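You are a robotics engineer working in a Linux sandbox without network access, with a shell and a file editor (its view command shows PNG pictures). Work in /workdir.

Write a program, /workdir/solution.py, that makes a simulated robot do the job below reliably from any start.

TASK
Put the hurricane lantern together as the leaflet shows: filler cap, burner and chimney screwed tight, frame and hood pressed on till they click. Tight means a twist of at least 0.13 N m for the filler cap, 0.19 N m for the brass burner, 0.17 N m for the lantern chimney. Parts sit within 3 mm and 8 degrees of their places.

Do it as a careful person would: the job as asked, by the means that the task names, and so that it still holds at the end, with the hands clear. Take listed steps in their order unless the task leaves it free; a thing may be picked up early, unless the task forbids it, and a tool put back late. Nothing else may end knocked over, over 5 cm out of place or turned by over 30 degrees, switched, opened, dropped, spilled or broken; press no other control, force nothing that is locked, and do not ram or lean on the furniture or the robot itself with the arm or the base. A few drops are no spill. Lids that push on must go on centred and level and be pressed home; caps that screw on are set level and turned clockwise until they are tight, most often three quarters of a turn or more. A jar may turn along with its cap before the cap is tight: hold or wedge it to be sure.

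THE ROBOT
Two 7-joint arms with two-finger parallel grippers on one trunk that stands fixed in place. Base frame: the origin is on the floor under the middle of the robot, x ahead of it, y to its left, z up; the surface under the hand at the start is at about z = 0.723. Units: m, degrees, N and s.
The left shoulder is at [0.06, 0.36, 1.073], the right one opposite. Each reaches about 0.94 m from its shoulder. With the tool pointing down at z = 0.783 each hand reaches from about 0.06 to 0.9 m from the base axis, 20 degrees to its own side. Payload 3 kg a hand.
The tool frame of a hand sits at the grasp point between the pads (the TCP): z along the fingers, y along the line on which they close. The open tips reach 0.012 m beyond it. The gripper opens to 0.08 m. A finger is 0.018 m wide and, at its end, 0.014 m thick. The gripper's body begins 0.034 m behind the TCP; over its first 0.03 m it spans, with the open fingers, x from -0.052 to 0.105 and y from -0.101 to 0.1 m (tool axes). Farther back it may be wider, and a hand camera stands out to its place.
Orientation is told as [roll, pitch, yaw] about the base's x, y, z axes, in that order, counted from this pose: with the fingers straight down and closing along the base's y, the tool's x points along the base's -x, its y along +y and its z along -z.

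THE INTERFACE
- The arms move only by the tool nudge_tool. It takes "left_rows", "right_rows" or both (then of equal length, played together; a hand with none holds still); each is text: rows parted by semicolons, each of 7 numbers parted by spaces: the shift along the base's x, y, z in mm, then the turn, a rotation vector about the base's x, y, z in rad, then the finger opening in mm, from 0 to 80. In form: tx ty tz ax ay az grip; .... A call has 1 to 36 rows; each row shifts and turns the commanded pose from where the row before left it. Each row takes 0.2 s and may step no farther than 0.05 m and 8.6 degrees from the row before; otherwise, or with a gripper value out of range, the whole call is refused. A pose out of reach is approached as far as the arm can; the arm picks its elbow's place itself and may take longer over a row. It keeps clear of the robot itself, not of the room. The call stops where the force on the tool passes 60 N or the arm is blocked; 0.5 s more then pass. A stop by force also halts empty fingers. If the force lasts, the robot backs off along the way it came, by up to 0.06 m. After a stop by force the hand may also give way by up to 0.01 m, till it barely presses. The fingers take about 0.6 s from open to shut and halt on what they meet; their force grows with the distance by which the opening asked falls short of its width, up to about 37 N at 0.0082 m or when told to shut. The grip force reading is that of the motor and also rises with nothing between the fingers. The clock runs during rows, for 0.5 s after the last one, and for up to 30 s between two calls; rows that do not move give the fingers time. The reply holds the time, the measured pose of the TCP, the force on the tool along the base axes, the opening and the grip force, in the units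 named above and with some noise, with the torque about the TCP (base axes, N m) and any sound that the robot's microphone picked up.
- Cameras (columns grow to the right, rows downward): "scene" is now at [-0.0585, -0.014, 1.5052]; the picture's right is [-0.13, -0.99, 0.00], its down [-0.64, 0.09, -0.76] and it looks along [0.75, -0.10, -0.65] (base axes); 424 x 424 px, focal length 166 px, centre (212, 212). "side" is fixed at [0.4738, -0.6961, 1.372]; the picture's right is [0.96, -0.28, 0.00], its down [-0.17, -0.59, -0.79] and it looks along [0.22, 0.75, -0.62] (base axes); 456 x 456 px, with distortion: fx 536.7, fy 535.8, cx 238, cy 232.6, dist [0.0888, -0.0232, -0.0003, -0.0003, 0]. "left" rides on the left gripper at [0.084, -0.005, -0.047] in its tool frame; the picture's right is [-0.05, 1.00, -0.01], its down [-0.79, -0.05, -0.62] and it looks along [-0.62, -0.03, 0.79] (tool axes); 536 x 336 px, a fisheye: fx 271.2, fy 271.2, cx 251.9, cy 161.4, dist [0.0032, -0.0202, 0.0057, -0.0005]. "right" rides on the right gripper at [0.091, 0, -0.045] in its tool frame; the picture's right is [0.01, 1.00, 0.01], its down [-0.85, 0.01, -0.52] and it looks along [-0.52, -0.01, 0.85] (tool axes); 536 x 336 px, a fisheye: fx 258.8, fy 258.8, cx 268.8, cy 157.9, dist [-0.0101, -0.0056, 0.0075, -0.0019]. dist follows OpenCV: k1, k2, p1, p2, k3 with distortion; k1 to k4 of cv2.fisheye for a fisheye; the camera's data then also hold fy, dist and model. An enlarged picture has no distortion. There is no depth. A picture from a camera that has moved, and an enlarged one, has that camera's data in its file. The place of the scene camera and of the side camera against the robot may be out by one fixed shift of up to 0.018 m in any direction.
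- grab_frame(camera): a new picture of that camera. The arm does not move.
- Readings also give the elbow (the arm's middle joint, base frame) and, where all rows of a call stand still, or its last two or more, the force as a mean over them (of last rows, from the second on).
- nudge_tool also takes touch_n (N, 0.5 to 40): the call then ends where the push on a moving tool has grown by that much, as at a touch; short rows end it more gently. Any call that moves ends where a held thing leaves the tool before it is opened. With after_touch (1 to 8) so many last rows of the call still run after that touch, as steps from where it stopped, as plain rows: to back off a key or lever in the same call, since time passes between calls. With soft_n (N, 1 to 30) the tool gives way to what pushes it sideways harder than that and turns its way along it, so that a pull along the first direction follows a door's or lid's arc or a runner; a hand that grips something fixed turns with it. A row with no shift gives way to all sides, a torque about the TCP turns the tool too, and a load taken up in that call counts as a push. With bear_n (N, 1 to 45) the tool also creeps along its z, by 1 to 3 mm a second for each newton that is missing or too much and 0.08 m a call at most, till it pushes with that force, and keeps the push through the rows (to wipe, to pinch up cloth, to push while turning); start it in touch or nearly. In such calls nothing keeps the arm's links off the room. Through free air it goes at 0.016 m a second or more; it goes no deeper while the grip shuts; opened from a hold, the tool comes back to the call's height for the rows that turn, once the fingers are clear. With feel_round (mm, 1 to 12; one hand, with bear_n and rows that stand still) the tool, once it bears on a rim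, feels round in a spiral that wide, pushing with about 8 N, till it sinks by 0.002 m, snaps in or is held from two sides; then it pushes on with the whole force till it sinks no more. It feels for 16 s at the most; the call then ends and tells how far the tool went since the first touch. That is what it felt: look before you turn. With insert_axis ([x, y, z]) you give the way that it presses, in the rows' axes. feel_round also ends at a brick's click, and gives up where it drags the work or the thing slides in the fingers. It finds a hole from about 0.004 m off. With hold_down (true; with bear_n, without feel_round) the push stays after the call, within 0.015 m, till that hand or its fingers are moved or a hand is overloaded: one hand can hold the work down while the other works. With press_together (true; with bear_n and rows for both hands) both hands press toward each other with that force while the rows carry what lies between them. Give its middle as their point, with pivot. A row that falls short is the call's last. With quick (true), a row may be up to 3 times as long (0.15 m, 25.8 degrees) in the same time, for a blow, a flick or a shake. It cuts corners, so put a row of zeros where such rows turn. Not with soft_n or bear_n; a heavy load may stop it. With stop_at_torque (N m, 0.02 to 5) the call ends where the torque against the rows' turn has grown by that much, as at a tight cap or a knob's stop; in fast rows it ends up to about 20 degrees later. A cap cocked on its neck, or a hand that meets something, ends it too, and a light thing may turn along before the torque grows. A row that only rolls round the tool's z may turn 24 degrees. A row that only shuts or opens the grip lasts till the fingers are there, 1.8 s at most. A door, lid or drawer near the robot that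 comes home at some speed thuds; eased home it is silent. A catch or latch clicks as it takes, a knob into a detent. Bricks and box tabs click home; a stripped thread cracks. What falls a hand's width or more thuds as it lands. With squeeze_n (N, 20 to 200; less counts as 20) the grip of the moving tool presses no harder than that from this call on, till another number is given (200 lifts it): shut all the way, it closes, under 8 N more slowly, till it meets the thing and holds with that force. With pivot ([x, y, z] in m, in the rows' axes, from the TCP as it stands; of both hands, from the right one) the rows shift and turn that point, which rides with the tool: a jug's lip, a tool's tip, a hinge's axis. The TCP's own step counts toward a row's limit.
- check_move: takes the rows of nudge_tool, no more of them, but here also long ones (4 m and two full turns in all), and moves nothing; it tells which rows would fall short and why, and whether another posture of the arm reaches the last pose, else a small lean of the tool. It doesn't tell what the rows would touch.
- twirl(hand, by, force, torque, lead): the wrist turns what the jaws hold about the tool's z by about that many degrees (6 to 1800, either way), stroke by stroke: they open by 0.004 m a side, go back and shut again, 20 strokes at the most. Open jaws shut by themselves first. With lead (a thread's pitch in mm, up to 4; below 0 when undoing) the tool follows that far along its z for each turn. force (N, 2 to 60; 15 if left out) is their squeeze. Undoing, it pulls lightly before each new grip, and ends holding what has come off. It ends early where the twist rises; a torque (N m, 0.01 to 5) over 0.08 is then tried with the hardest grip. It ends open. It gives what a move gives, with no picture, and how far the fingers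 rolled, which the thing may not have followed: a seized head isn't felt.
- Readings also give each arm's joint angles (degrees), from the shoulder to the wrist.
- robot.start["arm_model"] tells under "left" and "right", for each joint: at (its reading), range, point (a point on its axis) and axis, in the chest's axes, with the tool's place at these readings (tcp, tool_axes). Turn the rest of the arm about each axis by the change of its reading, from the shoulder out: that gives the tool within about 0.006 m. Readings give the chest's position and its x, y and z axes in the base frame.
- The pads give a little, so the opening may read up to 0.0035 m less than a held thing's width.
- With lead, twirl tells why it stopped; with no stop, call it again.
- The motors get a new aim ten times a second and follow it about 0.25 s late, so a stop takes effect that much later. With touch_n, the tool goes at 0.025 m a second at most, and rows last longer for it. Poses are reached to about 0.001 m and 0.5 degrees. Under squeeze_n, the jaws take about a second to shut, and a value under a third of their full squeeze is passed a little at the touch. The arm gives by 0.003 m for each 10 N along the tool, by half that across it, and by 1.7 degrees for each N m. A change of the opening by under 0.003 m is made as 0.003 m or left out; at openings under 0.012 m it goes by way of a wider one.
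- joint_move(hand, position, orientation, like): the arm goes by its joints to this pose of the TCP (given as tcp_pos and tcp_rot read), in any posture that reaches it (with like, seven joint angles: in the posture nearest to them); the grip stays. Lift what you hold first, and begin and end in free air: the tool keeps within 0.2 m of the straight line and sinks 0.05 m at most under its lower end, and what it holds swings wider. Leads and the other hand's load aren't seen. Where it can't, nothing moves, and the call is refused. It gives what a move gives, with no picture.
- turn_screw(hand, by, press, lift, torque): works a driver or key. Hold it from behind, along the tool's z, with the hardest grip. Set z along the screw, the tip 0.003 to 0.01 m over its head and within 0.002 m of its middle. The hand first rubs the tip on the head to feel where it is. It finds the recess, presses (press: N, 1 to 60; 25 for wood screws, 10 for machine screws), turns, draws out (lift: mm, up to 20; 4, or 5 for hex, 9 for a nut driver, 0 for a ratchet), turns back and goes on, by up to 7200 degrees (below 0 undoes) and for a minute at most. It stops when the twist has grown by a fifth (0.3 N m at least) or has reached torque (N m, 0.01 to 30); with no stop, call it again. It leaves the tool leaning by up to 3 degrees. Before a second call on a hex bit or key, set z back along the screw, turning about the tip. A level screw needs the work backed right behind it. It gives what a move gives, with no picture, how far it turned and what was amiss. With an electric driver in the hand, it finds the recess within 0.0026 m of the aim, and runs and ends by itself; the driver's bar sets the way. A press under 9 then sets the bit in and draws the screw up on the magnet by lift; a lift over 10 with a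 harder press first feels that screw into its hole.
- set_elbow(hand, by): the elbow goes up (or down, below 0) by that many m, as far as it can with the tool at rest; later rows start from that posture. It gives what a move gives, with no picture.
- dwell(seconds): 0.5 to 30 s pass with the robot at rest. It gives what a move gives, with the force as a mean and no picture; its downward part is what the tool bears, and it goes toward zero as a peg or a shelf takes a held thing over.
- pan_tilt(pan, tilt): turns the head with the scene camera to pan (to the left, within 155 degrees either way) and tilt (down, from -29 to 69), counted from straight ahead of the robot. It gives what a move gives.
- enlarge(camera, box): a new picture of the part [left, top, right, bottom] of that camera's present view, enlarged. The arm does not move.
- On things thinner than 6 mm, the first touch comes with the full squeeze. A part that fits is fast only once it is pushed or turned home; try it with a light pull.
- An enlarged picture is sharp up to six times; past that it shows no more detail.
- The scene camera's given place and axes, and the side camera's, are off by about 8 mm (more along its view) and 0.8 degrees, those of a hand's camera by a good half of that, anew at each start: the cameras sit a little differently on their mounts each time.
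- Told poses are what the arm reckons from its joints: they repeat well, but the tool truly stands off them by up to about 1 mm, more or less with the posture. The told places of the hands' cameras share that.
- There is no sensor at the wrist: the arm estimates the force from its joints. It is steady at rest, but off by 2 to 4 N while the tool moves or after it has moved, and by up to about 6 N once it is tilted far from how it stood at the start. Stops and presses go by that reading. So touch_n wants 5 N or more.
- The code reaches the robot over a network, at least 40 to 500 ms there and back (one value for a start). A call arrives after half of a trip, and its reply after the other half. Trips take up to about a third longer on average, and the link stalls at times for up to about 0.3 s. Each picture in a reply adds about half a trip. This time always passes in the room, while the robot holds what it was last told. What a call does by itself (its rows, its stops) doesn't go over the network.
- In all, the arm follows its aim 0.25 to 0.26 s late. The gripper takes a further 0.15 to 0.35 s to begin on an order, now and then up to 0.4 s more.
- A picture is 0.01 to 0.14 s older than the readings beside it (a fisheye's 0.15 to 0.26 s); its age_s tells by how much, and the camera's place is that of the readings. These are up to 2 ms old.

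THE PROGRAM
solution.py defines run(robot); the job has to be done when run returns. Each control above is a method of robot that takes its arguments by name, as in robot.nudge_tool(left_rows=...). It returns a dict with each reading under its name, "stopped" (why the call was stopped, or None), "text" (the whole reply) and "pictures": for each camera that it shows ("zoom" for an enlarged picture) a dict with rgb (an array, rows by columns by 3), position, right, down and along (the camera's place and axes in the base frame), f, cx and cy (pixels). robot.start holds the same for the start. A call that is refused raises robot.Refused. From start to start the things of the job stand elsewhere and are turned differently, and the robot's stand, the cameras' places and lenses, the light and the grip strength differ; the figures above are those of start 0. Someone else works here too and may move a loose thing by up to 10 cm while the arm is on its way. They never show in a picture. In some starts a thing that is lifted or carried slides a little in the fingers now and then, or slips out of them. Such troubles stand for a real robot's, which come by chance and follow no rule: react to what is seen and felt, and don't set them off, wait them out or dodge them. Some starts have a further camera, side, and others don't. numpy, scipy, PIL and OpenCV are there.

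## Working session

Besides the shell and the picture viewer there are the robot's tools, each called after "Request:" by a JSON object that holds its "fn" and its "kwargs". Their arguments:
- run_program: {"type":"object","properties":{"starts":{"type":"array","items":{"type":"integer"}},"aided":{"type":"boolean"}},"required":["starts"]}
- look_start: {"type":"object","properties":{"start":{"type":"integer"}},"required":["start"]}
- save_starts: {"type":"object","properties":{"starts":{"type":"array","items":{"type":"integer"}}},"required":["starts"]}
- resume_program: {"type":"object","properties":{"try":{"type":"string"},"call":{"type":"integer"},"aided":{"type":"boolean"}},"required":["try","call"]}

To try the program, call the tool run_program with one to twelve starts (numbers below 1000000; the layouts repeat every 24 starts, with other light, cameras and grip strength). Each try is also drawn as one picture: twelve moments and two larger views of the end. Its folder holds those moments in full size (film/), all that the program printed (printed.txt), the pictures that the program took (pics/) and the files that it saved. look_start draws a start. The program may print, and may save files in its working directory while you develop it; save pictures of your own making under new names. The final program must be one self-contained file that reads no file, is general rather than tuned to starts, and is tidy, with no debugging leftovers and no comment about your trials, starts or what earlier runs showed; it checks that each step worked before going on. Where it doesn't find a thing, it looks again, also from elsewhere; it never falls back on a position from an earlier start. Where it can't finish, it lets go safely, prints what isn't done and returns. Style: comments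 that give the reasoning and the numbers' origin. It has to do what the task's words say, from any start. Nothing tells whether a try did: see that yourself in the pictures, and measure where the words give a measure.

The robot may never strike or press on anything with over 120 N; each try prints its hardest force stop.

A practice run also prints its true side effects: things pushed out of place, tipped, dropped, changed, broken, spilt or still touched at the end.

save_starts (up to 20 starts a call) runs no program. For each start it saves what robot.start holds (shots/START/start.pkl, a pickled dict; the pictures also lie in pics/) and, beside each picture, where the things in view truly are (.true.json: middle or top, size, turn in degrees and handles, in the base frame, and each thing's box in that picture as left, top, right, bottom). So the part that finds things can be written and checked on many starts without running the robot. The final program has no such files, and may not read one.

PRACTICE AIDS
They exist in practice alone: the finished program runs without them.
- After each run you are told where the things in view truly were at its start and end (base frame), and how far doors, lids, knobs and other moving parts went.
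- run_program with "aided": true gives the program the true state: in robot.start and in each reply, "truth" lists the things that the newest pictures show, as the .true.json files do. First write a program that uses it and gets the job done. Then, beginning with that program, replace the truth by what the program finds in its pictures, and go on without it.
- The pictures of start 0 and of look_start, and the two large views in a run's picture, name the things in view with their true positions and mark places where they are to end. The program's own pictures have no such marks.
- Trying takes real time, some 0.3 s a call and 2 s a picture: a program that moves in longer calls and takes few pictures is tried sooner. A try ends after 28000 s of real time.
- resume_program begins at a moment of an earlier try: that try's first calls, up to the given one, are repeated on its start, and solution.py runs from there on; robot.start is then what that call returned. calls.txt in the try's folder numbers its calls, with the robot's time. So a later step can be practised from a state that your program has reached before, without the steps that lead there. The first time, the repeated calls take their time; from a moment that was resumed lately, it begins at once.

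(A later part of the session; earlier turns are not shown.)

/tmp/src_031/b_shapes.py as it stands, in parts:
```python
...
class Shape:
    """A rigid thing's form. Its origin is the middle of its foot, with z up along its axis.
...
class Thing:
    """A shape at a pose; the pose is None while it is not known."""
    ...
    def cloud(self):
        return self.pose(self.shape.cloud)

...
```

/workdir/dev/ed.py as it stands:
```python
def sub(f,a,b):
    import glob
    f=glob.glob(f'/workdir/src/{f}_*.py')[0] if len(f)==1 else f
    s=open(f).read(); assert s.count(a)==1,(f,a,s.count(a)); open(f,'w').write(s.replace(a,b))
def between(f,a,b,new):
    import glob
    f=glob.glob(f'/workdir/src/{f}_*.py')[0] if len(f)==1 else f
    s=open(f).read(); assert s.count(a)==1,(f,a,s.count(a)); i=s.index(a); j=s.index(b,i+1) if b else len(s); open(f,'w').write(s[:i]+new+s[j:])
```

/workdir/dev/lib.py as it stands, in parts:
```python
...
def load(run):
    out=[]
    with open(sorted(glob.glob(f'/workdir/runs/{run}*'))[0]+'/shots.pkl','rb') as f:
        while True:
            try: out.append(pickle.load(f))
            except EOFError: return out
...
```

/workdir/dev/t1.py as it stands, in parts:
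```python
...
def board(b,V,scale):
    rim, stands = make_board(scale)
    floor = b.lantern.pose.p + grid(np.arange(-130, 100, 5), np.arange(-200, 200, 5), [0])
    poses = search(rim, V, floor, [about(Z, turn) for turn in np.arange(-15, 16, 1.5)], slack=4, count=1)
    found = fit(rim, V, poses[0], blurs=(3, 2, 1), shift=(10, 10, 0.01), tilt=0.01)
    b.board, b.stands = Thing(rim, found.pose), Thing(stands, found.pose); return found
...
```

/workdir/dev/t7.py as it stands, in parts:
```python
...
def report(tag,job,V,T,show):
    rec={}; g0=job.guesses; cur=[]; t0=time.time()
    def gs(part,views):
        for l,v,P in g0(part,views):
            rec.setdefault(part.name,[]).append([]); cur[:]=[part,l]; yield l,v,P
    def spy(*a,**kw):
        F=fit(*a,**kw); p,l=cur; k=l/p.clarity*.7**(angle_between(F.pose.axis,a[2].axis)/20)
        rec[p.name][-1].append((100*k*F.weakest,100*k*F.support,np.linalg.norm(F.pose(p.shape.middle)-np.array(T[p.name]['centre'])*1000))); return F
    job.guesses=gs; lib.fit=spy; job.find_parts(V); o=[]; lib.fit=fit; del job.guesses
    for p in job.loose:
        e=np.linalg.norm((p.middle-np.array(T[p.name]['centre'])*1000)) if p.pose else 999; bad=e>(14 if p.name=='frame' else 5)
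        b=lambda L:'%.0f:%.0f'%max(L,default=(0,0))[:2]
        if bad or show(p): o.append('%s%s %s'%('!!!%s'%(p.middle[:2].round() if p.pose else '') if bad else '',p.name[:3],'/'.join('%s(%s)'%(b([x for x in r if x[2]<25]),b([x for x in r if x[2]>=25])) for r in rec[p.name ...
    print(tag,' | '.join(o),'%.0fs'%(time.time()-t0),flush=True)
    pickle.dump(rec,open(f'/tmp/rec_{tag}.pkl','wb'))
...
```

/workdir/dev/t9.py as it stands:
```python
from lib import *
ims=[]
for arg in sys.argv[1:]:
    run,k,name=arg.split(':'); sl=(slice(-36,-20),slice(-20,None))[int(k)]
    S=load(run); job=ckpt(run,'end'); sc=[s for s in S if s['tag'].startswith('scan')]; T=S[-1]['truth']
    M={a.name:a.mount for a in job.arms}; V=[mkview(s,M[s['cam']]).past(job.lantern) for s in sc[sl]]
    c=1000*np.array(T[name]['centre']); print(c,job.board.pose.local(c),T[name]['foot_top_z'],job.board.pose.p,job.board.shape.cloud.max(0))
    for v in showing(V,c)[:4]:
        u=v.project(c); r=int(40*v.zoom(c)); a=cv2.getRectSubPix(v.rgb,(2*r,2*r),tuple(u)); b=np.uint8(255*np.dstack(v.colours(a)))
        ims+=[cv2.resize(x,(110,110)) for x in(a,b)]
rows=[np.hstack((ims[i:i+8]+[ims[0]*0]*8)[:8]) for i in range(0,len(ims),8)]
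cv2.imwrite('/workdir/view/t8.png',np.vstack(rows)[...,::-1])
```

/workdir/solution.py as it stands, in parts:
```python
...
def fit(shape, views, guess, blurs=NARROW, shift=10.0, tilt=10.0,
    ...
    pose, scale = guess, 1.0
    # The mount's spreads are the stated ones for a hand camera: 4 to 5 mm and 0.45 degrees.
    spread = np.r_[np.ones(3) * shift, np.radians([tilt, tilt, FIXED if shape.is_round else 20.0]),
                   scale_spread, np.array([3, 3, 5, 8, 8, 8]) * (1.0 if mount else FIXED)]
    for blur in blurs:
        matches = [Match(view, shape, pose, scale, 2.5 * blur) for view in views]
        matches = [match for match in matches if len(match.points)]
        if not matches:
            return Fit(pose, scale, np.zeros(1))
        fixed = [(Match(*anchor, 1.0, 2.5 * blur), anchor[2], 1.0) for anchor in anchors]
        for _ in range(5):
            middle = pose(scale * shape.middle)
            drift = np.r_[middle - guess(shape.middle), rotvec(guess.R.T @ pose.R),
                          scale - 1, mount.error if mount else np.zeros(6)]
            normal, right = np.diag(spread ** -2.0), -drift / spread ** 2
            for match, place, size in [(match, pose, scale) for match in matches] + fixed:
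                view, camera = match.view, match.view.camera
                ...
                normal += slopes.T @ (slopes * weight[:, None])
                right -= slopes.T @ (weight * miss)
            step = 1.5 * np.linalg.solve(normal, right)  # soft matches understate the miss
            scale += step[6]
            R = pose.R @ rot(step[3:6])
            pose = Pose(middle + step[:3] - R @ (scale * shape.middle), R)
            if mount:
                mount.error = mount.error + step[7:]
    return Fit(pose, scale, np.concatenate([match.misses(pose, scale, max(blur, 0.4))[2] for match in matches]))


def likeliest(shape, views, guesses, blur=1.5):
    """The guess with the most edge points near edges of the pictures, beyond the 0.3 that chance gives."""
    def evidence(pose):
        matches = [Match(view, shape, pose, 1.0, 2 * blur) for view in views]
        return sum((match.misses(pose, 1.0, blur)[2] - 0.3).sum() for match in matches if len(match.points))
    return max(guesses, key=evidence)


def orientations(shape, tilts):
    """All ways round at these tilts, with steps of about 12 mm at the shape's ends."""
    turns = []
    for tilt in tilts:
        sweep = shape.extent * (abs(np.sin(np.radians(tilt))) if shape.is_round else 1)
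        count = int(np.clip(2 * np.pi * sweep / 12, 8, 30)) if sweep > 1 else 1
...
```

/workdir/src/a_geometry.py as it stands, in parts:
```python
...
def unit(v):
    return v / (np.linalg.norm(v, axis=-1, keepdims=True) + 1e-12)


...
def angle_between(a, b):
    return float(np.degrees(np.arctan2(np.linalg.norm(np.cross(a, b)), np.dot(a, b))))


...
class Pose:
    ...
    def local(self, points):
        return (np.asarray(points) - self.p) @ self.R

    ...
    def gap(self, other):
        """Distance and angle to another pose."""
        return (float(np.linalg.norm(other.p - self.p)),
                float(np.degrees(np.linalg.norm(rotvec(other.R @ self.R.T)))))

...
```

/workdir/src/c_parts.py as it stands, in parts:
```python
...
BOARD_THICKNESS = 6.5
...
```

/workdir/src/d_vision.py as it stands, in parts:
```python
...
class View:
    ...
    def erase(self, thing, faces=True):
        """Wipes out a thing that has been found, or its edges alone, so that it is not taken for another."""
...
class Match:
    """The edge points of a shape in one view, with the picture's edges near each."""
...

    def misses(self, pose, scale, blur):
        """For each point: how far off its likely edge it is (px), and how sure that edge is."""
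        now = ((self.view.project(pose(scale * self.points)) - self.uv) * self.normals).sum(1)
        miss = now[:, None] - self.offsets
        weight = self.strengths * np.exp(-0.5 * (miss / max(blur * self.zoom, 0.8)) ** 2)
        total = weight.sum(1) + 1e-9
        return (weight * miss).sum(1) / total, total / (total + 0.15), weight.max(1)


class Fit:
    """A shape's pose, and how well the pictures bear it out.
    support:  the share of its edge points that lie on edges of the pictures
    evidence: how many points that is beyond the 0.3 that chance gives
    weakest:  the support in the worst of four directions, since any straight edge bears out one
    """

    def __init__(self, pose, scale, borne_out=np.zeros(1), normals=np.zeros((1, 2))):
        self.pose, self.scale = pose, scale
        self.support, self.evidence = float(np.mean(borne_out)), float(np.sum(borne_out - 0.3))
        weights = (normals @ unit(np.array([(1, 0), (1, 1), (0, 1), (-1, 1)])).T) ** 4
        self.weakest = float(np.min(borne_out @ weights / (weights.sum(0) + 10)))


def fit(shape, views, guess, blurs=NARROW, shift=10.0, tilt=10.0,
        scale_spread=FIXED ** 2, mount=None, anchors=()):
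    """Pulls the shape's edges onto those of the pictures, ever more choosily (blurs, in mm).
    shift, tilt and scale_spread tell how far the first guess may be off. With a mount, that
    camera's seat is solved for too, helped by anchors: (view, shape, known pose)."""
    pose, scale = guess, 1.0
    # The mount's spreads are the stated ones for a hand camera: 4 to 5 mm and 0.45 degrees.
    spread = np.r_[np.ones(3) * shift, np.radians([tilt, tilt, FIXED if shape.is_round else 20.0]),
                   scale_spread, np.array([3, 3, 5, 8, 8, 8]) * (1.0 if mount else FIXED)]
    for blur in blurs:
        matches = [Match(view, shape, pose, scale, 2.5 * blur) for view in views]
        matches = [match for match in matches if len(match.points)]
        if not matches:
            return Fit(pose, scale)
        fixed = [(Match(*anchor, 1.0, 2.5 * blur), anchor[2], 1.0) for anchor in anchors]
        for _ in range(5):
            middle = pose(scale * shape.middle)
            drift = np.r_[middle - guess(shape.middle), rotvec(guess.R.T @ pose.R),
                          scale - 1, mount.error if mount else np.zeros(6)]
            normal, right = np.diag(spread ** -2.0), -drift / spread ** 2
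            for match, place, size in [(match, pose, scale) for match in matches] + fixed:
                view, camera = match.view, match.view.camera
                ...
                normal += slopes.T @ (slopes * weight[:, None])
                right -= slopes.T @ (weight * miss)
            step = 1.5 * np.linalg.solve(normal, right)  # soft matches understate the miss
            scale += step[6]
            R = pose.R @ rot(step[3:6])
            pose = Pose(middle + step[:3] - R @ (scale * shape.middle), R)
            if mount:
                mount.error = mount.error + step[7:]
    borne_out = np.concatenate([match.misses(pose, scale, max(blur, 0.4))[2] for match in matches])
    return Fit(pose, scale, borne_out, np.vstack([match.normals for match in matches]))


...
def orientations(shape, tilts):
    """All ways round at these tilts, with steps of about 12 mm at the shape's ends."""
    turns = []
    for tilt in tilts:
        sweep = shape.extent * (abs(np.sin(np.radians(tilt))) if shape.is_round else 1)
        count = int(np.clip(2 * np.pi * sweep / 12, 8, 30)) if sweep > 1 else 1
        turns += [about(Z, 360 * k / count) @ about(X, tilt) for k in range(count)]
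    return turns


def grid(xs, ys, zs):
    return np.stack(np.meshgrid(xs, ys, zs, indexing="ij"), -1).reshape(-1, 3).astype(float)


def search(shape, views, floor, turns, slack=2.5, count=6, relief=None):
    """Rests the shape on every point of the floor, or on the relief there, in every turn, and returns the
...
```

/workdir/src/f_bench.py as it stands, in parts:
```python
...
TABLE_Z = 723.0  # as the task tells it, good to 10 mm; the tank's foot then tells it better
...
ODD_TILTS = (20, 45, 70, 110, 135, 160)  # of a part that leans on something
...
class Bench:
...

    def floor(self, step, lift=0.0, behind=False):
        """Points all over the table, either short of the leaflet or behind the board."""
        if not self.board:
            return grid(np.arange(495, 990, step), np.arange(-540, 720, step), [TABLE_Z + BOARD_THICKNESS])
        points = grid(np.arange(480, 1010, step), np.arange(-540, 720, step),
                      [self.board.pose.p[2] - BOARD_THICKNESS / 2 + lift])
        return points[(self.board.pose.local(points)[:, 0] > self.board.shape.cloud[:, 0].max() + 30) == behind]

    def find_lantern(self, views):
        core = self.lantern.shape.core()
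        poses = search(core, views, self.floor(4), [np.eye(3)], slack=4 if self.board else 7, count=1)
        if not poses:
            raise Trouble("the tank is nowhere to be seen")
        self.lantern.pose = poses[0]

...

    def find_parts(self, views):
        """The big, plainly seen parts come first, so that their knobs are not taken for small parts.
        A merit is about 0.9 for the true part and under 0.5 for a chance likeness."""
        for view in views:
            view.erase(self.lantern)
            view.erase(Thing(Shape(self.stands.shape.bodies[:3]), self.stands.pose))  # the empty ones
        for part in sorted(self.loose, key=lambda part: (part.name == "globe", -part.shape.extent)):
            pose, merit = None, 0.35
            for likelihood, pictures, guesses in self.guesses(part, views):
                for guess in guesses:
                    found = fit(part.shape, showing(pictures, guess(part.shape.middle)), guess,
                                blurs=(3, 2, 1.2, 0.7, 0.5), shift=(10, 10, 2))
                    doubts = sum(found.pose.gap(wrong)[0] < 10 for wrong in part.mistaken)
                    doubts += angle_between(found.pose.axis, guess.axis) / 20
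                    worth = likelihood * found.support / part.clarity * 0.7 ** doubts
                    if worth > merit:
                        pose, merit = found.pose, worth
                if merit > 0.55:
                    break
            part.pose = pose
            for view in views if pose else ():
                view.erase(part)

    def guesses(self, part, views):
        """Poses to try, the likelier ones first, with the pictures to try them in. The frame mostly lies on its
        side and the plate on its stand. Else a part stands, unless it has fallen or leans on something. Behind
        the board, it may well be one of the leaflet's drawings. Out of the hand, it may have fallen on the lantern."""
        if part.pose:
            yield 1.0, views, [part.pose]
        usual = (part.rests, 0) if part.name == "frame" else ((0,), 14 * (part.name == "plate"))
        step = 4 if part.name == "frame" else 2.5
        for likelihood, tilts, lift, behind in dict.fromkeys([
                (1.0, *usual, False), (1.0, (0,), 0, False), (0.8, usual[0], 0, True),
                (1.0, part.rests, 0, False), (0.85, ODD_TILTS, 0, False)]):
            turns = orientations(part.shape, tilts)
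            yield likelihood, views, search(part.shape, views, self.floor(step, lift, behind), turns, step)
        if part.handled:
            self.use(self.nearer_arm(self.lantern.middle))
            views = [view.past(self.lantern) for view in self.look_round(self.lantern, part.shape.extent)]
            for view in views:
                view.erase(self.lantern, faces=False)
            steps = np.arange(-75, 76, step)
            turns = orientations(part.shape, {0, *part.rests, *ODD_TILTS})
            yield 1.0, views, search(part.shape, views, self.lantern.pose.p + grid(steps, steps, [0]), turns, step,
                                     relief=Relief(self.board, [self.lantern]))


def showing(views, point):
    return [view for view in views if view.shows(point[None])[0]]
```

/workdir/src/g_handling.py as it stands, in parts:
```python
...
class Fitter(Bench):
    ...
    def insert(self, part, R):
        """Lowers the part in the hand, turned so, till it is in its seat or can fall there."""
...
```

```bash
cd /workdir/dev && cat > t10.py <<'EOF'
import pickle,numpy as np
R={k:pickle.load(open(f'/tmp/rec_L{k}.pkl','rb')) for k in range(24,48)}
for n in R[24]:
    T=[max([x for r in R[k][n] for x in r if x[2]<25],default=(0,0,0)) for k in R]; F=[max([x for r in R[k][n] for x in r if x[2]>=25],default=(0,0,0)) for k in R]
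    print(n,'true weakest',np.sort([t[0] for t in T])[[0,1,2,3,12,23]].round(),'sup',np.sort([t[1] for t in T])[[0,1,2,3,12,23]].round(),'false weakest',np.sort([t[0] for t in F])[-4:].round())
EOF
python3 t10.py; python3 t9.py 033_start28:0:cap 033_start28:0:burner 033_start28:0:globe 033_start28:1:globe
```

```text
frame true weakest [58. 61. 64. 66. 74. 92.] sup [ 62.  73.  74.  74.  86. 103.] false weakest [20. 21. 21. 22.]
guard true weakest [ 63.  66.  70.  70.  81. 107.] sup [ 68.  75.  75.  75.  88. 111.] false weakest [38. 40. 41. 43.]
plate true weakest [69. 71. 73. 77. 82. 92.] sup [ 71.  82.  84.  84.  93. 101.] false weakest [16. 17. 18. 20.]
cone true weakest [56. 60. 61. 64. 77. 93.] sup [67. 74. 75. 75. 85. 99.] false weakest [29. 29. 29. 32.]
hood true weakest [ 52.  68.  68.  71.  87. 109.] sup [ 65.  78.  81.  83.  95. 113.] false weakest [24. 24. 26. 27.]
chimney true weakest [ 66.  71.  71.  71.  88. 105.] sup [ 76.  77.  80.  80.  96. 109.] false weakest [ 4.  6.  9. 12.]
wick true weakest [36. 36. 45. 53. 70. 98.] sup [ 42.  54.  70.  72.  83. 112.] false weakest [24. 26. 29. 32.]
burner true weakest [47. 55. 61. 62. 75. 97.] sup [ 61.  61.  67.  71.  84. 102.] false weakest [15. 15. 17. 18.]
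cap true weakest [42. 53. 53. 54. 72. 96.] sup [ 64.  64.  64.  68.  83. 104.] false weakest [19. 20. 22. 23.]
globe true weakest [ 31.  35.  40.  47.  68. 110.] sup [ 54.  55.  59.  59.  82. 117.] false weakest [36. 38. 41. 44.]
[639.  42. 738.] [-124.8   -18.59   11.3 ] [0.722, 0.753] [762.39  68.37 726.7 ] [137.03 330.66   0.  ]
[579. 282. 736.] [-169.66  224.69    9.3 ] [0.716, 0.757] [762.39  68.37 726.7 ] [137.03 330.66   0.  ]
[686. -51. 761.] [ -83.71 -114.35   34.3 ] [0.714, 0.808] [762.39  68.37 726.7 ] [137.03 330.66   0.  ]
[686. -51. 761.] [ -83.71 -114.35   34.3 ] [0.714, 0.808] [762.39  68.37 726.7 ] [137.03 330.66   0.  ]
```

View /workdir/view/t8.png

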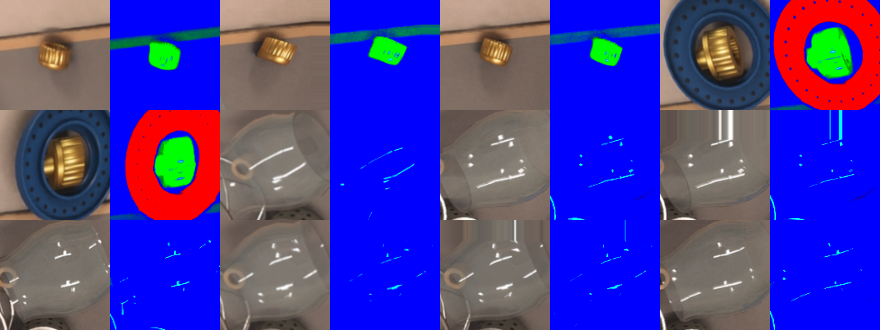

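```bash
cd /workdir && python3 - <<'EOF'
import sys; sys.path.insert(0,'dev')
from ed import *
between('d','class Fit:','def fit(','''class Fit:
    """A shape's pose, and how well the pictures bear it out.
    support:  the share of its edge points that lie on edges of the pictures
    evidence: how many points that is beyond the 0.3 that chance gives
    likeness: the support, less if it is poor in some direction: any straight edge bears out one
    """

    def __init__(self, pose, scale, borne_out=np.zeros(1), normals=np.zeros((1, 2))):
        self.pose, self.scale = pose, scale
        self.support, self.evidence = float(np.mean(borne_out)), float(np.sum(borne_out - 0.3))
        weights = (normals @ unit(np.array([(1, 0), (1, 1), (0, 1), (-1, 1)])).T) ** 4
        self.likeness = float(np.sqrt(self.support * np.min(borne_out @ weights / (weights.sum(0) + 10))))


''')
sub('d',"2 * np.pi * sweep / 12, 8, 30)","2 * np.pi * sweep / 12, 14, 30)")
between('f','    def floor(','    def find_lantern','''    def floor(self, step, lift=0.0, zones=("board", "beside")):
        """Points all over these zones of the table. The third is "behind", where the leaflet stands."""
        if not self.board:
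            return grid(np.arange(495, 990, step), np.arange(-540, 720, step), [TABLE_Z + BOARD_THICKNESS])
        points = grid(np.arange(480, 1010, step), np.arange(-540, 720, step), [self.board.pose.p[2] + lift])
        own, half = self.board.pose.local(points)[:, :2], self.board.shape.cloud.max(0)[:2]
        zone = np.select([(abs(own) < half).all(1), own[:, 0] < half[0] + 30], ["board", "beside"], "behind")
        points[zone != "board", 2] -= BOARD_THICKNESS
        return points[np.isin(zone, zones)]

''')
between('f','    def find_parts(','        if part.handled:\n            self.use','''    def find_parts(self, views):
        """The big, plainly seen parts come first, so that their knobs are not taken for small parts.
        A merit is about 0.8 for the true part and under 0.45 for a chance likeness."""
        for view in views:
            view.erase(self.lantern)
            view.erase(Thing(Shape(self.stands.shape.bodies[:3]), self.stands.pose))  # the empty ones
        for part in sorted(self.loose, key=lambda part: (part.name == "globe", -part.shape.extent)):
            pose, merit = None, 0.3
            for likelihood, pictures, guesses in self.guesses(part, views):
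                for guess in guesses:
                    found = fit(part.shape, showing(pictures, guess(part.shape.middle)), guess,
                                blurs=(3, 2, 1.2, 0.7, 0.5), shift=(10, 10, 2))
                    doubts = sum(found.pose.gap(wrong)[0] < part.shape.extent for wrong in part.mistaken)
                    doubts += abs(found.pose.tilt - guess.tilt) / 20
                    worth = likelihood * found.likeness / part.clarity * 0.7 ** doubts
                    if worth > merit:
                        pose, merit = found.pose, worth
                if merit > 0.52:
                    break
            part.pose = pose
            for view in views if pose else ():
                view.erase(part)

    def guesses(self, part, views):
        """Poses to try, the likelier ones first, with the pictures to try them in. The frame mostly lies on its
        side and the plate on its stand. Else a part stands, unless it has fallen or leans on something. Behind
        the board, it may well be one of the leaflet's drawings. Out of the hand, it may have fallen on the lantern."""
        step = 4 if part.name == "frame" else 2.5

        def resting(tilts, **where):
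            return search(part.shape, views, self.floor(step, **where), orientations(part.shape, tilts), step)

        if part.pose:
            yield 1.0, views, [part.pose]
        if part.name in ("frame", "plate"):
            yield 1.0, views, resting(part.rests[:1], lift=14 * (part.name == "plate"))
        yield 1.0, views, resting([0])
        yield 1.0, views, resting(part.rests, zones=["board"])
        yield 0.85, views, resting(part.rests, zones=["beside"])
        yield 0.85, views, resting(ODD_TILTS)
        yield 0.6, views, resting({0, *part.rests}, zones=["behind"])
''')
EOF
cd dev; python3 - <<'EOF'
from ed import *
sub('/workdir/dev/t7.py',"angle_between(F.pose.axis,a[2].axis)/20","abs(F.pose.tilt-a[2].tilt)/20")
sub('/workdir/dev/t7.py',"F.weakest","F.likeness")
sub('/workdir/dev/t7.py',"'%.0f:%.0f'%max(L,default=(0,0))[:2]","'%.0f'%max(L)[0] if L else ''")
EOF
(timeout 570 python3 t7.py $(seq 24 47) > /tmp/t7a.txt 2>&1 &) ; timeout 560 python3 t7.py 033_start24 033_start25 033_start28 033_start31 033_start44; cat /tmp/t7a.txt | tr '\n' ' '; python3 t10.py
```

```text
24 wic (18)/47(12)/38(23)/36(20)/(14) | pla 34(8)/32(8)/(9)/88() | glo 30(31)/116(37) 39s
24 wic (18)/46(12)/37(26)/32(17)/(15) | pla 31(8)/32(10)/(10)/80() | glo 29(28)/94(37) 37s
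25 cap 16(22)/62(0) | bur 21(18)/74(13) | wic (25)/59(20) | con 15(25)/58(25) | hoo 14(25)/87(25) 30s
25 cap 23(20)/57(0) | bur 21(11)/65(13) | wic (21)/62(21) | con 14(26)/60(34) | hoo 17(21)/87(28) 31s
28 cap 24(23)/58(0) | !!!bur (17)/(19)/(18)/(22)/() | wic (19)/73(23) | !!![985. 238.]glo 17(31)/35(39)/(33)/(37)/(41) | chi 33(0)/81(0) | hoo 15(22)/63(36) 72s
28 cap 33(17)/44(0)/(23)/25(22)/() | !!!bur (17)/(17)/(13)/(17)/() | wic (20)/74(17) | !!![743. 652.]glo 17(28)/46(42)/(57) | chi 29(0)/103(0) | hoo 19(23)/67(32) 48s
31 !!!cap (25)/(22)/(21)/(23)/() | bur 18(14)/66(32) | con 18(20)/(20)/53(15) | glo 22(30)/87(40) 39s
31 !!!cap (19)/(17)/(16)/(14)/() | bur 21(13)/71(29) | con 16(34)/(32)/55(10) | glo 22(32)/82(35) 44s
44 !!!wic (25)/(16)/(21)/(18)/(12) | hoo (21)/73(23) 31s
44 !!![580. 362.]wic (27)/(33)/(29)/(20)/(12) | hoo 21(25)/71(26) 37s
L24  15s L25  15s L26  16s L27  18s L28  26s L29  18s L30 !!![1001.  -36.]glo 43(39)/43(41)/(29)/(31)/(50) 67s L31  14s L32  14s L33 !!![ 951. -191.]glo 45(28)/44(31)/(35)/(26)/(58) 55s L34  14s L35  16s L36 !!![852. 110.]glo 100(27) | !!![864. -41.]gua 87(38) 11s L37 !!![ 682. -234.]glo 48(32)/48(53) 25s L38  10s L39  11s L40  12s frame true weakest [58. 64. 67. 69. 80. 98.] sup [ 62.  74.  75.  78.  86. 104.] false weakest [22. 23. 25. 26.]
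guard true weakest [ 67.  71.  72.  73.  83. 107.] sup [ 70.  74.  75.  77.  88. 111.] false weakest [38. 41. 43. 45.]
plate true weakest [70. 76. 77. 79. 87. 95.] sup [ 71.  82.  84.  85.  93. 101.] false weakest [17. 18. 19. 20.]
cone true weakest [56. 68. 68. 68. 77. 96.] sup [ 67.  74.  75.  75.  84. 100.] false weakest [31. 32. 34. 38.]
hood true weakest [ 59.  68.  71.  71.  89. 111.] sup [ 65.  78.  81.  83.  95. 113.] false weakest [26. 27. 30. 31.]
chimney true weakest [ 71.  71.  75.  77.  91. 107.] sup [ 76.  77.  80.  80.  96. 109.] false weakest [ 7.  8.  8. 16.]
wick true weakest [ 36.  44.  55.  60.  76. 104.] sup [ 47.  54.  71.  74.  84. 112.] false weakest [25. 26. 26. 29.]
burner true weakest [ 47.  58.  62.  65.  79. 100.] sup [ 61.  61.  67.  70.  84. 102.] false weakest [16. 18. 19. 23.]
cap true weakest [ 52.  55.  58.  58.  76. 100.] sup [ 64.  64.  64.  69.  83. 104.] false weakest [24. 25. 26. 27.]
globe true weakest [ 43.  45.  48.  50.  74. 110.] sup [ 55.  56.  59.  59.  83. 117.] false weakest [50. 51. 53. 58.]
```

```bash
cd /workdir && python3 - <<'EOF'
import sys; sys.path.insert(0,'dev')
from ed import *
between('d','class Fit:','def fit(','''class Fit:
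    """A shape's pose, with the share of its edges that the pictures bear out, and how many
    edge points that is beyond the 0.3 that chance gives."""

    def __init__(self, pose, scale, borne_out):
        self.pose, self.scale = pose, scale
        self.support, self.evidence = float(np.mean(borne_out)), float(np.sum(borne_out - 0.3))


''')
sub('d',"return Fit(pose, scale)","return Fit(pose, scale, np.zeros(1))")
sub('d',"""    borne_out = np.concatenate([match.misses(pose, scale, max(blur, 0.4))[2] for match in matches])
    return Fit(pose, scale, borne_out, np.vstack([match.normals for match in matches]))
""",'''    return Fit(pose, scale, np.concatenate([match.misses(pose, scale, max(blur, 0.4))[2] for match in matches]))


def likeness(shape, views, pose):
    """A stricter support, to tell a shape from a chance match. Clutter bears out the shape's edges just as
    well a few mm aside, and any straight edge bears out those of one direction."""
    matches = [match for view in views for match in [Match(view, shape, pose, 1.0, 7)] if len(match.points)]
    if not matches:
        return 0.0
    on, *off = (np.concatenate([match.misses(pose, 1.0, 0.5, aside)[2] for match in matches])
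                for aside in (0, -6, -4.5, 4.5, 6))
    gain = on - 0.8 * np.mean(off, 0)
    weights = (np.vstack([match.normals for match in matches]) @ unit([(1, 0), (1, 1), (0, 1), (-1, 1)]).T) ** 4
    worst = np.min(gain @ weights / (weights.sum(0) + 10))
    return np.sqrt(max(gain.mean(), 0) * max(worst, 0))
''')
sub('d','def misses(self, pose, scale, blur):','def misses(self, pose, scale, blur, aside=0):')
sub('d','miss = now[:, None] - self.offsets','miss = now[:, None] + aside * self.zoom - self.offsets')
sub('f','''                    found = fit(part.shape, showing(pictures, guess(part.shape.middle)), guess,
                                blurs=(3, 2, 1.2, 0.7, 0.5), shift=(10, 10, 2))
                    doubts = sum(found.pose.gap(wrong)[0] < part.shape.extent for wrong in part.mistaken)
                    doubts += abs(found.pose.tilt - guess.tilt) / 20
                    worth = likelihood * found.likeness / part.clarity * 0.7 ** doubts
                    if worth > merit:
                        pose, merit = found.pose, worth
''','''                    seeing = showing(pictures, guess(part.shape.middle))
                    found = fit(part.shape, seeing, guess, blurs=(3, 2, 1.2, 0.7, 0.5), shift=(10, 10, 2)).pose
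                    doubts = sum(found.gap(wrong)[0] < part.shape.extent for wrong in part.mistaken)
                    doubts += abs(found.tilt - guess.tilt) / 20
                    worth = likelihood * likeness(part.shape, seeing, found) / part.clarity * 0.7 ** doubts
                    if worth > merit:
                        pose, merit = found, worth
''')
sub('f','pose, merit = None, 0.3\n','pose, merit = None, 0.22\n')
sub('f','merit > 0.52','merit > 0.4')
between('/workdir/dev/t7.py','    def spy','    job.guesses=gs','''    def spy(*a,**kw):
        F=fit(*a,**kw); p,l=cur; k=l/p.clarity*.7**(abs(F.pose.tilt-a[2].tilt)/20)
        rec[p.name][-1].append((100*k*likeness(a[0],a[1],F.pose),100*k*F.support,np.linalg.norm(F.pose(p.shape.middle)-np.array(T[p.name]['centre'])*1000))); return F
''')
EOF
cd dev; (timeout 900 python3 t7.py $(seq 24 47) > /tmp/t7a.txt 2>&1 &) ; timeout 560 python3 t7.py 033_start24 033_start25 033_start28 033_start31 033_start44; cat /tmp/t7a.txt | tr '\n' ' '
```

```text
24 wic (14)/38(9)/32(15)/29(15)/(11) | pla 22(0)/18(4)/(4)/81() | glo 17(17)/99(27) 51s
24 wic (14)/38(7)/31(19)/27(12)/(10) | pla 18(4)/20(3)/(5)/73() | glo 15(17)/80(28) 55s
25 cap 10(19)/48(0) | bur 13(12)/63(7) | wic (17)/49(12) | con 9(14)/50(14) | hoo 11(17)/79(17) 26s
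25 cap 16(16)/44(0) | bur 7(6)/55(8) | wic (13)/53(11) | con 5(13)/52(21) | hoo 14(11)/80(22) 26s
28 cap 12(17)/43(0) | !!!bur (9)/(12)/(14)/(10)/() | wic (14)/66(12) | !!![985. 238.]glo 9(20)/22(33)/(21)/(23)/(38) | chi 22(0)/64(0) | hoo 12(12)/56(23) 70s
28 cap 20(13)/30(0)/(13)/12(15)/() | !!!bur (9)/(9)/(10)/(8)/() | wic (14)/65(12) | !!![814. 693.]glo 9(17)/38(33)/(53) | chi 20(0)/85(0) | hoo 13(13)/61(21) 71s
31 !!!cap (20)/(18)/(20)/(21)/() | bur 9(10)/53(22) | con 11(11)/(14)/47(9) | glo 14(21)/80(27) 44s
31 !!!cap (15)/(14)/(13)/(10)/() | bur 10(8)/58(16) | con 8(26)/(21)/49(6) | glo 14(20)/77(26) 44s
44 !!!wic (19)/(12)/(18)/(14)/(9) | hoo (11)/62(12) 35s
44 !!![580. 362.]wic (23)/(26)/(26)/(14)/(9) | hoo 14(12)/61(16) 39s
L24  29s L25  27s L26  28s L27  18s L28  15s L29  16s L30 !!![1001.  -36.]glo 37(26)/37(24)/(19)/(22)/(41) 66s L31  17s L32  18s L33 !!![ 951. -191.]glo 35(19)/35(19)/(21)/(20)/(49) 65s L34  16s L35  17s L36 !!![852. 110.]glo 86(19) | !!![864. -41.]gua 73(21) 12s L37 !!![ 682. -234.]glo 37(19)/37(40) 28s L38  12s L39  13s L40  14s L44  20s L45  34s L46  17s L47  16s 
```

```bash
cd /workdir/dev; while pgrep -f "t7.py 24" >/dev/null; do sleep 5; done; tail -n 10 /tmp/t7a.txt | tr '\n' ' '; python3 t10.py | sed 's/sup.*false/false/'
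```

```text
L39  13s L40  14s L41  13s L42  12s L43  12s L44  13s L45  22s L46  12s L47  12s  frame true weakest [49. 54. 59. 60. 69. 84.] false weakest [12. 12. 13. 13.]
guard true weakest [53. 58. 58. 61. 71. 93.] false weakest [25. 28. 28. 31.]
plate true weakest [44. 54. 56. 58. 64. 72.] false weakest [11. 12. 13. 13.]
cone true weakest [44. 53. 55. 58. 66. 80.] false weakest [24. 27. 27. 29.]
hood true weakest [ 53.  66.  67.  68.  85. 103.] false weakest [18. 19. 19. 19.]
chimney true weakest [62. 68. 68. 68. 84. 97.] false weakest [4. 4. 5. 9.]
wick true weakest [38. 41. 50. 58. 68. 97.] false weakest [19. 20. 21. 22.]
burner true weakest [41. 42. 53. 54. 70. 89.] false weakest [11. 12. 14. 20.]
cap true weakest [42. 48. 51. 52. 72. 94.] false weakest [22. 22. 22. 24.]
globe true weakest [ 35.  37.  37.  41.  65. 102.] false weakest [36. 40. 41. 49.]
```

```bash
cd /workdir && python3 - <<'EOF'
import sys; sys.path.insert(0,'dev')
from ed import *
sub('d','(weights.sum(0) + 10))','(weights.sum(0) + 80))  # a single view proves little')
sub('f','pose, merit = None, 0.22\n','pose, merit = None, 0.2\n')
sub('f','merit > 0.4','merit > 0.34')
sub('f','A merit is about 0.8 for the true part and under 0.45 for a chance likeness.','A merit is about 0.6 for the true part and under 0.3 for a chance likeness.')
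sub('f','''        yield 1.0, views, resting(part.rests, zones=["board"])
        yield 0.85, views, resting(part.rests, zones=["beside"])
        yield 0.85, views, resting(ODD_TILTS)
        yield 0.6, views, resting({0, *part.rests}, zones=["behind"])
''','''        yield 1.0 if part.handled else 0.75, views, resting(part.rests, zones=["board"])
        yield 0.7, views, resting(part.rests, zones=["beside"])
        yield 0.85, views, resting(ODD_TILTS)
        yield 0.6, views, resting({0, part.rests[0]}, zones=["behind"])
''')
EOF
cd dev; (timeout 900 python3 t7.py $(seq 24 47) > /tmp/t7a.txt 2>&1 &) ; timeout 560 python3 t7.py 033_start24 033_start25 033_start28 033_start31 033_start44
```

```text
24 wic (12)/23(6)/21(11)/23(14)/(10) | pla 21(0)/18(4)/(3)/61() | glo 16(16)/69(17) 34s
24 wic (13)/25(5)/21(14)/23(11)/(9) | pla 18(4)/20(3)/(3)/57() | glo 15(15)/58(19) 38s
25 cap 10(13)/34(0)/(15)/14(10)/() | bur 12(10)/44(5) | wic (16)/34(9)/(9)/9(15)/(6) | con 9(13)/35(10) | hoo 11(16)/58(12) 39s
25 cap 15(12)/30(0)/(6)/12(12)/() | bur 7(9)/39(5) | wic (12)/34(8) | con 4(12)/36(16) | hoo 13(10)/57(15) 36s
28 cap 11(14)/29(0)/(14)/11(8)/() | !!!bur (8)/(8)/(10)/(9)/() | wic (11)/44(8) | !!![ 732. -222.]glo 8(18)/15(23)/(16)/(21)/(15) | chi 21(0)/45(0) | hoo 11(11)/38(16) 77s
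28 !!!cap 17(12)/20(0)/(10)/11(13)/() | !!!bur (8)/(6)/(7)/(7)/() | wic (12)/43(8) | !!![814. 693.]glo 9(16)/26(23)/(37) | chi 19(0)/60(0) | hoo 13(12)/42(14) 57s
31 !!!cap (16)/(12)/(13)/(17)/() | bur 8(9)/38(15) | con 10(10)/(9)/36(6) | glo 14(18)/57(19) 44s
31 !!!cap (13)/(8)/(9)/(8)/() | bur 10(8)/42(11) | con 8(24)/(15)/39(5) | glo 13(19)/53(17) 47s
44 !!!wic (15)/(8)/(10)/(13)/(8) | hoo (10)/45(8) 36s
44 !!![766. 331.]bur (24)/10(12)/(12)/13(18)/() | !!![693. 203.]wic (21)/(16)/(18)/(13)/(8) | hoo 13(11)/44(11) 49s
```

```bash
cd /workdir/dev; while pgrep -f "t7.py 24" >/dev/null; do sleep 5; done; cat /tmp/t7a.txt | tr '\n' ' '; python3 t10.py | sed 's/sup.*false/false/'
```

```text
L24  16s L25  16s L26  18s L27  19s L28  17s L29  17s L30  68s L31  17s L32  17s L33  62s L34  17s L35  18s L36 !!![852. 110.]glo 77(18) | !!![864. -41.]gua 70(21) 12s L37  22s L38  12s L39  12s L40  13s L41  13s L42  13s L43  12s L44  14s L45  23s L46  12s L47  12s frame true weakest [46. 51. 56. 57. 65. 78.] false weakest [11. 11. 12. 12.]
guard true weakest [51. 55. 55. 57. 68. 90.] false weakest [24. 27. 27. 29.]
plate true weakest [43. 53. 54. 56. 62. 70.] false weakest [10. 11. 12. 13.]
cone true weakest [42. 52. 52. 53. 62. 78.] false weakest [23. 25. 26. 28.]
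hood true weakest [49. 62. 62. 63. 78. 99.] false weakest [16. 17. 18. 18.]
chimney true weakest [58. 65. 65. 65. 79. 94.] false weakest [4. 4. 5. 9.]
wick true weakest [32. 35. 35. 45. 59. 84.] false weakest [16. 18. 18. 20.]
burner true weakest [38. 40. 49. 50. 67. 85.] false weakest [11. 12. 13. 18.]
cap true weakest [36. 41. 43. 46. 64. 87.] false weakest [18. 18. 18. 19.]
globe true weakest [31. 34. 34. 36. 61. 98.] false weakest [26. 27. 32. 32.]
```

```bash
cd /workdir && python3 - <<'EOF'
import sys; sys.path.insert(0,'dev')
from ed import *
sub('f','for view in views if pose else ():','for view in views if merit > 0.3 else ():')
EOF
./build.sh dev/dbg.py dev/x2.py && cat dev/brief.sh dev/sum.sh dev/lg.sh
```

```text
#!/bin/bash
for d in /workdir/runs/$1*; do b=$(basename $d); echo "== $b $(/workdir/dev/sum.sh $b | sed -e 's/ off \[[^]]*\] tilt [0-2]\.[0-9]//g; s/ home//; s/#[0-9]* press[_home]*\[heard: snap[^]]*\]/snap/; s/END.*//; s/ found\[\]//g' | grep -v "^\w* #[0-9]*: [lr]-\?[0-9]*v\?\( snap\)\?\([.T]*TT\)\? *$" | grep . | cut -c1-${2:-420})"; done
#!/bin/bash
# short account of a run
/workdir/dev/lg.sh $1 | python3 -c "
import sys,re
o='';hops=0;st=''
for l in sys.stdin:
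    l=l.strip()
    if l.startswith('CHECK'): print(o); o=l[11:].replace('call ','#')+':'
    elif l.startswith('<< plan'): pl=l[8]+l.split()[4]+('(c%s)'%l.split()[6] if float(l.split()[6])>12 else '')+('[ASIDE %s>%s]'%(re.findall(r'tilt (\d+)',l)[1],re.findall(r'tilt (\d+)',l)[0]) if 'ASIDE' in l else '')
    elif l.startswith('>> pick'): o+=' '+pl
    elif l.startswith('fit lower'): o+='v'
    elif re.match(r'#\d+ roll',l): o+='T' if 'TORQUE' in l else '.'
    elif l.startswith('<< inspect'): o+=' '+re.search(r'high (.*tilt \S+)',l)[1]
    elif l.startswith('<< find_parts'): o+=' found['+' '.join(x for x in l[14:].split(' | ') if not re.match(r'\w+ [0-4] ',x))+']'
    elif l.startswith('!!'): o+=' !!'+l[11:]
    elif l.startswith('>> survey'): o+=' SURVEY'
    elif l.startswith('END'): o+=' '+l
    m=re.match(r'(#\d+ \w+).* w[\d.]+ (\[.*)',l)
    if m and 'raise_elbow' not in m[1] and not re.fullmatch(r'\[\"?row \d+: (TOUCH|TORQUE)\"?\]',m[2]): o+=' '+m[1]+m[2][:150]
print(o)"
#!/bin/bash
cd /workdir; d=$(ls -d runs/$1* | head -1)
sed -e "s/; the commanded pose now lies on the row's line, as far along as the tool got//; s/the force on the tool changed by as much as was asked/TOUCH/; s/the torque grew by the amount asked; the commanded pose is now the measured one/TORQUE/; s/  */ /g; s/'//g; s/\[ /[/g; s/ \]/]/g; s/stopped in //; s/ (left hand)//; s/ (right hand)//; s/{touch_n: .} //; s/{squeeze_n: 200} //; s/{stop_at_torque: [0-9.]*} //" $d/log.txt
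```

Request:
{"fn": "run_program", "kwargs": {"starts": [24,25], "aided": true}}

```text
start 24: the program ran to its end; ended at 2964 s after 1297 calls; force stops 0; side effects: none; picture: runs/034_start24/film.png
truly, at the start (base frame, m): lantern tank middle [0.787, -0.013, 0.752], turned 20.0 degrees; wick holder middle [0.911, 0.139, 0.755], turned -23.0 degrees; burner cone middle [0.774, 0.088, 0.753], turned -47.0 degrees; globe plate middle [0.838, 0.209, 0.745], turned 110.0 degrees; glass globe middle [0.828, -0.172, 0.765], turned -132.0 degrees; wire guard middle [0.811, -0.286, 0.752], turned -138.0 degrees; filler cap middle [0.613, 0.128, 0.73], turned -158.0 degrees; brass burner middle [0.699, 0.157, 0.744], turned 106.0 degrees; lantern frame middle [0.658, -0.252, 0.748], turned -167.0 degrees; lantern chimney middle [0.668, -0.115, 0.745], turned -79.0 degrees; lantern hood middle [0.538, -0.065, 0.737], turned 80.0 degrees; teal pile middle [0.806, 0.44, 0.773], turned -94.0 degrees; yellow baby t-shirt middle [0.747, -0.502, 0.759], its own corners (two of the hem, then the upper outer ends) [[0.711, -0.519, 0.733], [0.701, -0.454, 0.728], [0.71, -0.439, 0.728], [0.808, -0.556, 0.728]], the middle of its top edge [0.738, -0.465, 0.76], 21% lying open; folded baby t-shirt middle [0.812, 0.438, 0.753], turned -93.0 degrees; grey felt board middle [0.77, -0.047, 0.745], turned -95.0 degrees; pink washing basket middle [0.741, -0.496, 0.752], turned -94.0 degrees
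truly, at the end (base frame, m): lantern tank middle [0.703, 0.013, 0.752], turned -89.0 degrees; wick holder middle [0.8, 0.014, 0.735], turned -51.0 degrees; burner cone middle [0.704, 0.012, 0.785], turned 128.0 degrees; globe plate middle [0.783, -0.036, 0.749], turned 47.0 degrees; glass globe middle [0.705, 0.013, 0.796], turned 156.0 degrees; wire guard middle [0.706, 0.013, 0.788], turned -119.0 degrees; filler cap middle [0.656, -0.325, 0.74], turned 39.0 degrees; brass burner middle [0.703, 0.013, 0.781], turned 68.0 degrees; lantern frame middle [0.703, 0.013, 0.818], turned 91.0 degrees; lantern chimney middle [0.703, 0.013, 0.889], turned -178.0 degrees; lantern hood middle [0.703, 0.013, 0.911], turned 53.0 degrees; yellow baby t-shirt middle [0.747, -0.502, 0.759], its own corners (two of the hem, then the upper outer ends) [[0.712, -0.519, 0.733], [0.701, -0.455, 0.728], [0.71, -0.439, 0.728], [0.809, -0.556, 0.728]], the middle of its top edge [0.738, -0.465, 0.761], 22% lying open; pink washing basket middle [0.742, -0.496, 0.752], turned -94.0 degrees; teal pile middle [0.806, 0.44, 0.773], turned -94.0 degrees; folded baby t-shirt middle [0.812, 0.438, 0.753], turned -93.0 degrees
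tank: the held thing left the tool
cap: the held thing left the tool
cap: no hand can get at it
cap: no hand can get at it
cap: the fingers met something on the way down to it
burner: the held thing left the tool
wick: the held thing left the tool
wick: no hand can get at it
wick: no hand can get at it
wick: no hand can get at it
cone: the held thing left the tool
plate: the held thing left the tool
globe: the held thing left the tool
globe: it is missing
globe: it has been moved
globe: it has been moved
guard: the held thing left the tool
guard: it is askew
guard: it is askew
guard: it is askew
frame: the held thing left the tool
chimney: the held thing left the tool
hood: the held thing left the tool
The lantern is together.
calls 1297 3194s

start 25: the program ran to its end; ended at 2182 s after 1176 calls; force stops 0; side effects: none; picture: runs/034_start25/film.png
truly, at the start (base frame, m): lantern tank middle [0.758, 0.114, 0.755], turned 7.0 degrees; wick holder middle [0.906, 0.195, 0.751], turned 102.0 degrees; burner cone middle [0.661, -0.058, 0.756], turned -21.0 degrees; globe plate middle [0.811, 0.291, 0.747], turned -125.0 degrees; glass globe middle [0.79, -0.117, 0.767], turned -166.0 degrees; wire guard middle [0.823, -0.241, 0.755], turned 140.0 degrees; filler cap middle [0.571, 0.005, 0.733], turned -23.0 degrees; brass burner middle [0.73, 0.235, 0.747], turned -84.0 degrees; lantern frame middle [0.665, -0.228, 0.749], turned 119.0 degrees; lantern chimney middle [0.878, 0.15, 0.748], turned -127.0 degrees; lantern hood middle [0.559, -0.091, 0.74], turned 47.0 degrees; yellow baby t-shirt middle [0.763, -0.442, 0.762], its own corners (two of the hem, then the upper outer ends) [[0.728, -0.46, 0.736], [0.716, -0.396, 0.731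], [0.724, -0.38, 0.73], [0.826, -0.495, 0.731]], the middle of its top edge [0.753, -0.406, 0.763], 21% lying open; pink washing basket middle [0.757, -0.437, 0.754], turned -93.0 degrees; grey felt board middle [0.753, 0.034, 0.747], turned -93.0 degrees; teal pile middle [0.796, 0.501, 0.776], turned -92.0 degrees; folded baby t-shirt middle [0.803, 0.499, 0.756], turned -92.0 degrees
truly, at the end (base frame, m): lantern tank middle [0.741, 0.008, 0.755], turned -88.0 degrees; wick holder middle [0.846, 0.132, 0.738], turned -173.0 degrees; burner cone middle [0.741, 0.009, 0.787], turned -10.0 degrees; globe plate middle [0.855, -0.051, 0.736], turned 60.0 degrees; glass globe middle [0.784, -0.138, 0.763], turned 103.0 degrees; wire guard middle [0.742, -0.081, 0.77], turned -173.0 degrees; filler cap middle [0.702, 0.007, 0.774], turned -21.0 degrees; brass burner middle [0.741, 0.008, 0.784], turned -99.0 degrees; lantern frame middle [0.659, -0.145, 0.749], turned 112.0 degrees; lantern chimney middle [0.878, 0.15, 0.748], turned -127.0 degrees; lantern hood middle [0.553, -0.088, 0.74], turned 46.0 degrees; yellow baby t-shirt middle [0.763, -0.442, 0.762], its own corners (two of the hem, then the upper outer ends) [[0.728, -0.46, 0.736], [0.716, -0.396, 0.731], [0.724, -0.38, 0.73], [0.826, -0.495, 0.731]], the middle of its top edge [0.753, -0.406, 0.763], 21% lying open; pink washing basket middle [0.757, -0.437, 0.754], turned -93.0 degrees; teal pile middle [0.796, 0.501, 0.776], turned -92.0 degrees; folded baby t-shirt middle [0.803, 0.499, 0.756], turned -92.0 degrees
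tank: the held thing left the tool
cap: the held thing left the tool
burner: the held thing left the tool
burner: it has been moved
wick: the held thing left the tool
wick: no hand can get at it
wick: no hand can get at it
wick: no hand can get at it
cone: the held thing left the tool
plate: the held thing left the tool
globe: the held thing left the tool
globe: it does not stay as it is put
globe: it does not stay as it is put
globe: it does not stay as it is put
guard: the held thing left the tool
guard: the fingers met something on the way down to it
guard: the fingers met something on the way down to it
guard: the fingers met something on the way down to it
frame: the held thing left the tool
frame: no hand can get at it
frame: no hand can get at it
frame: no hand can get at it
Not put on: frame, chimney, hood
calls 1176 2289s
```

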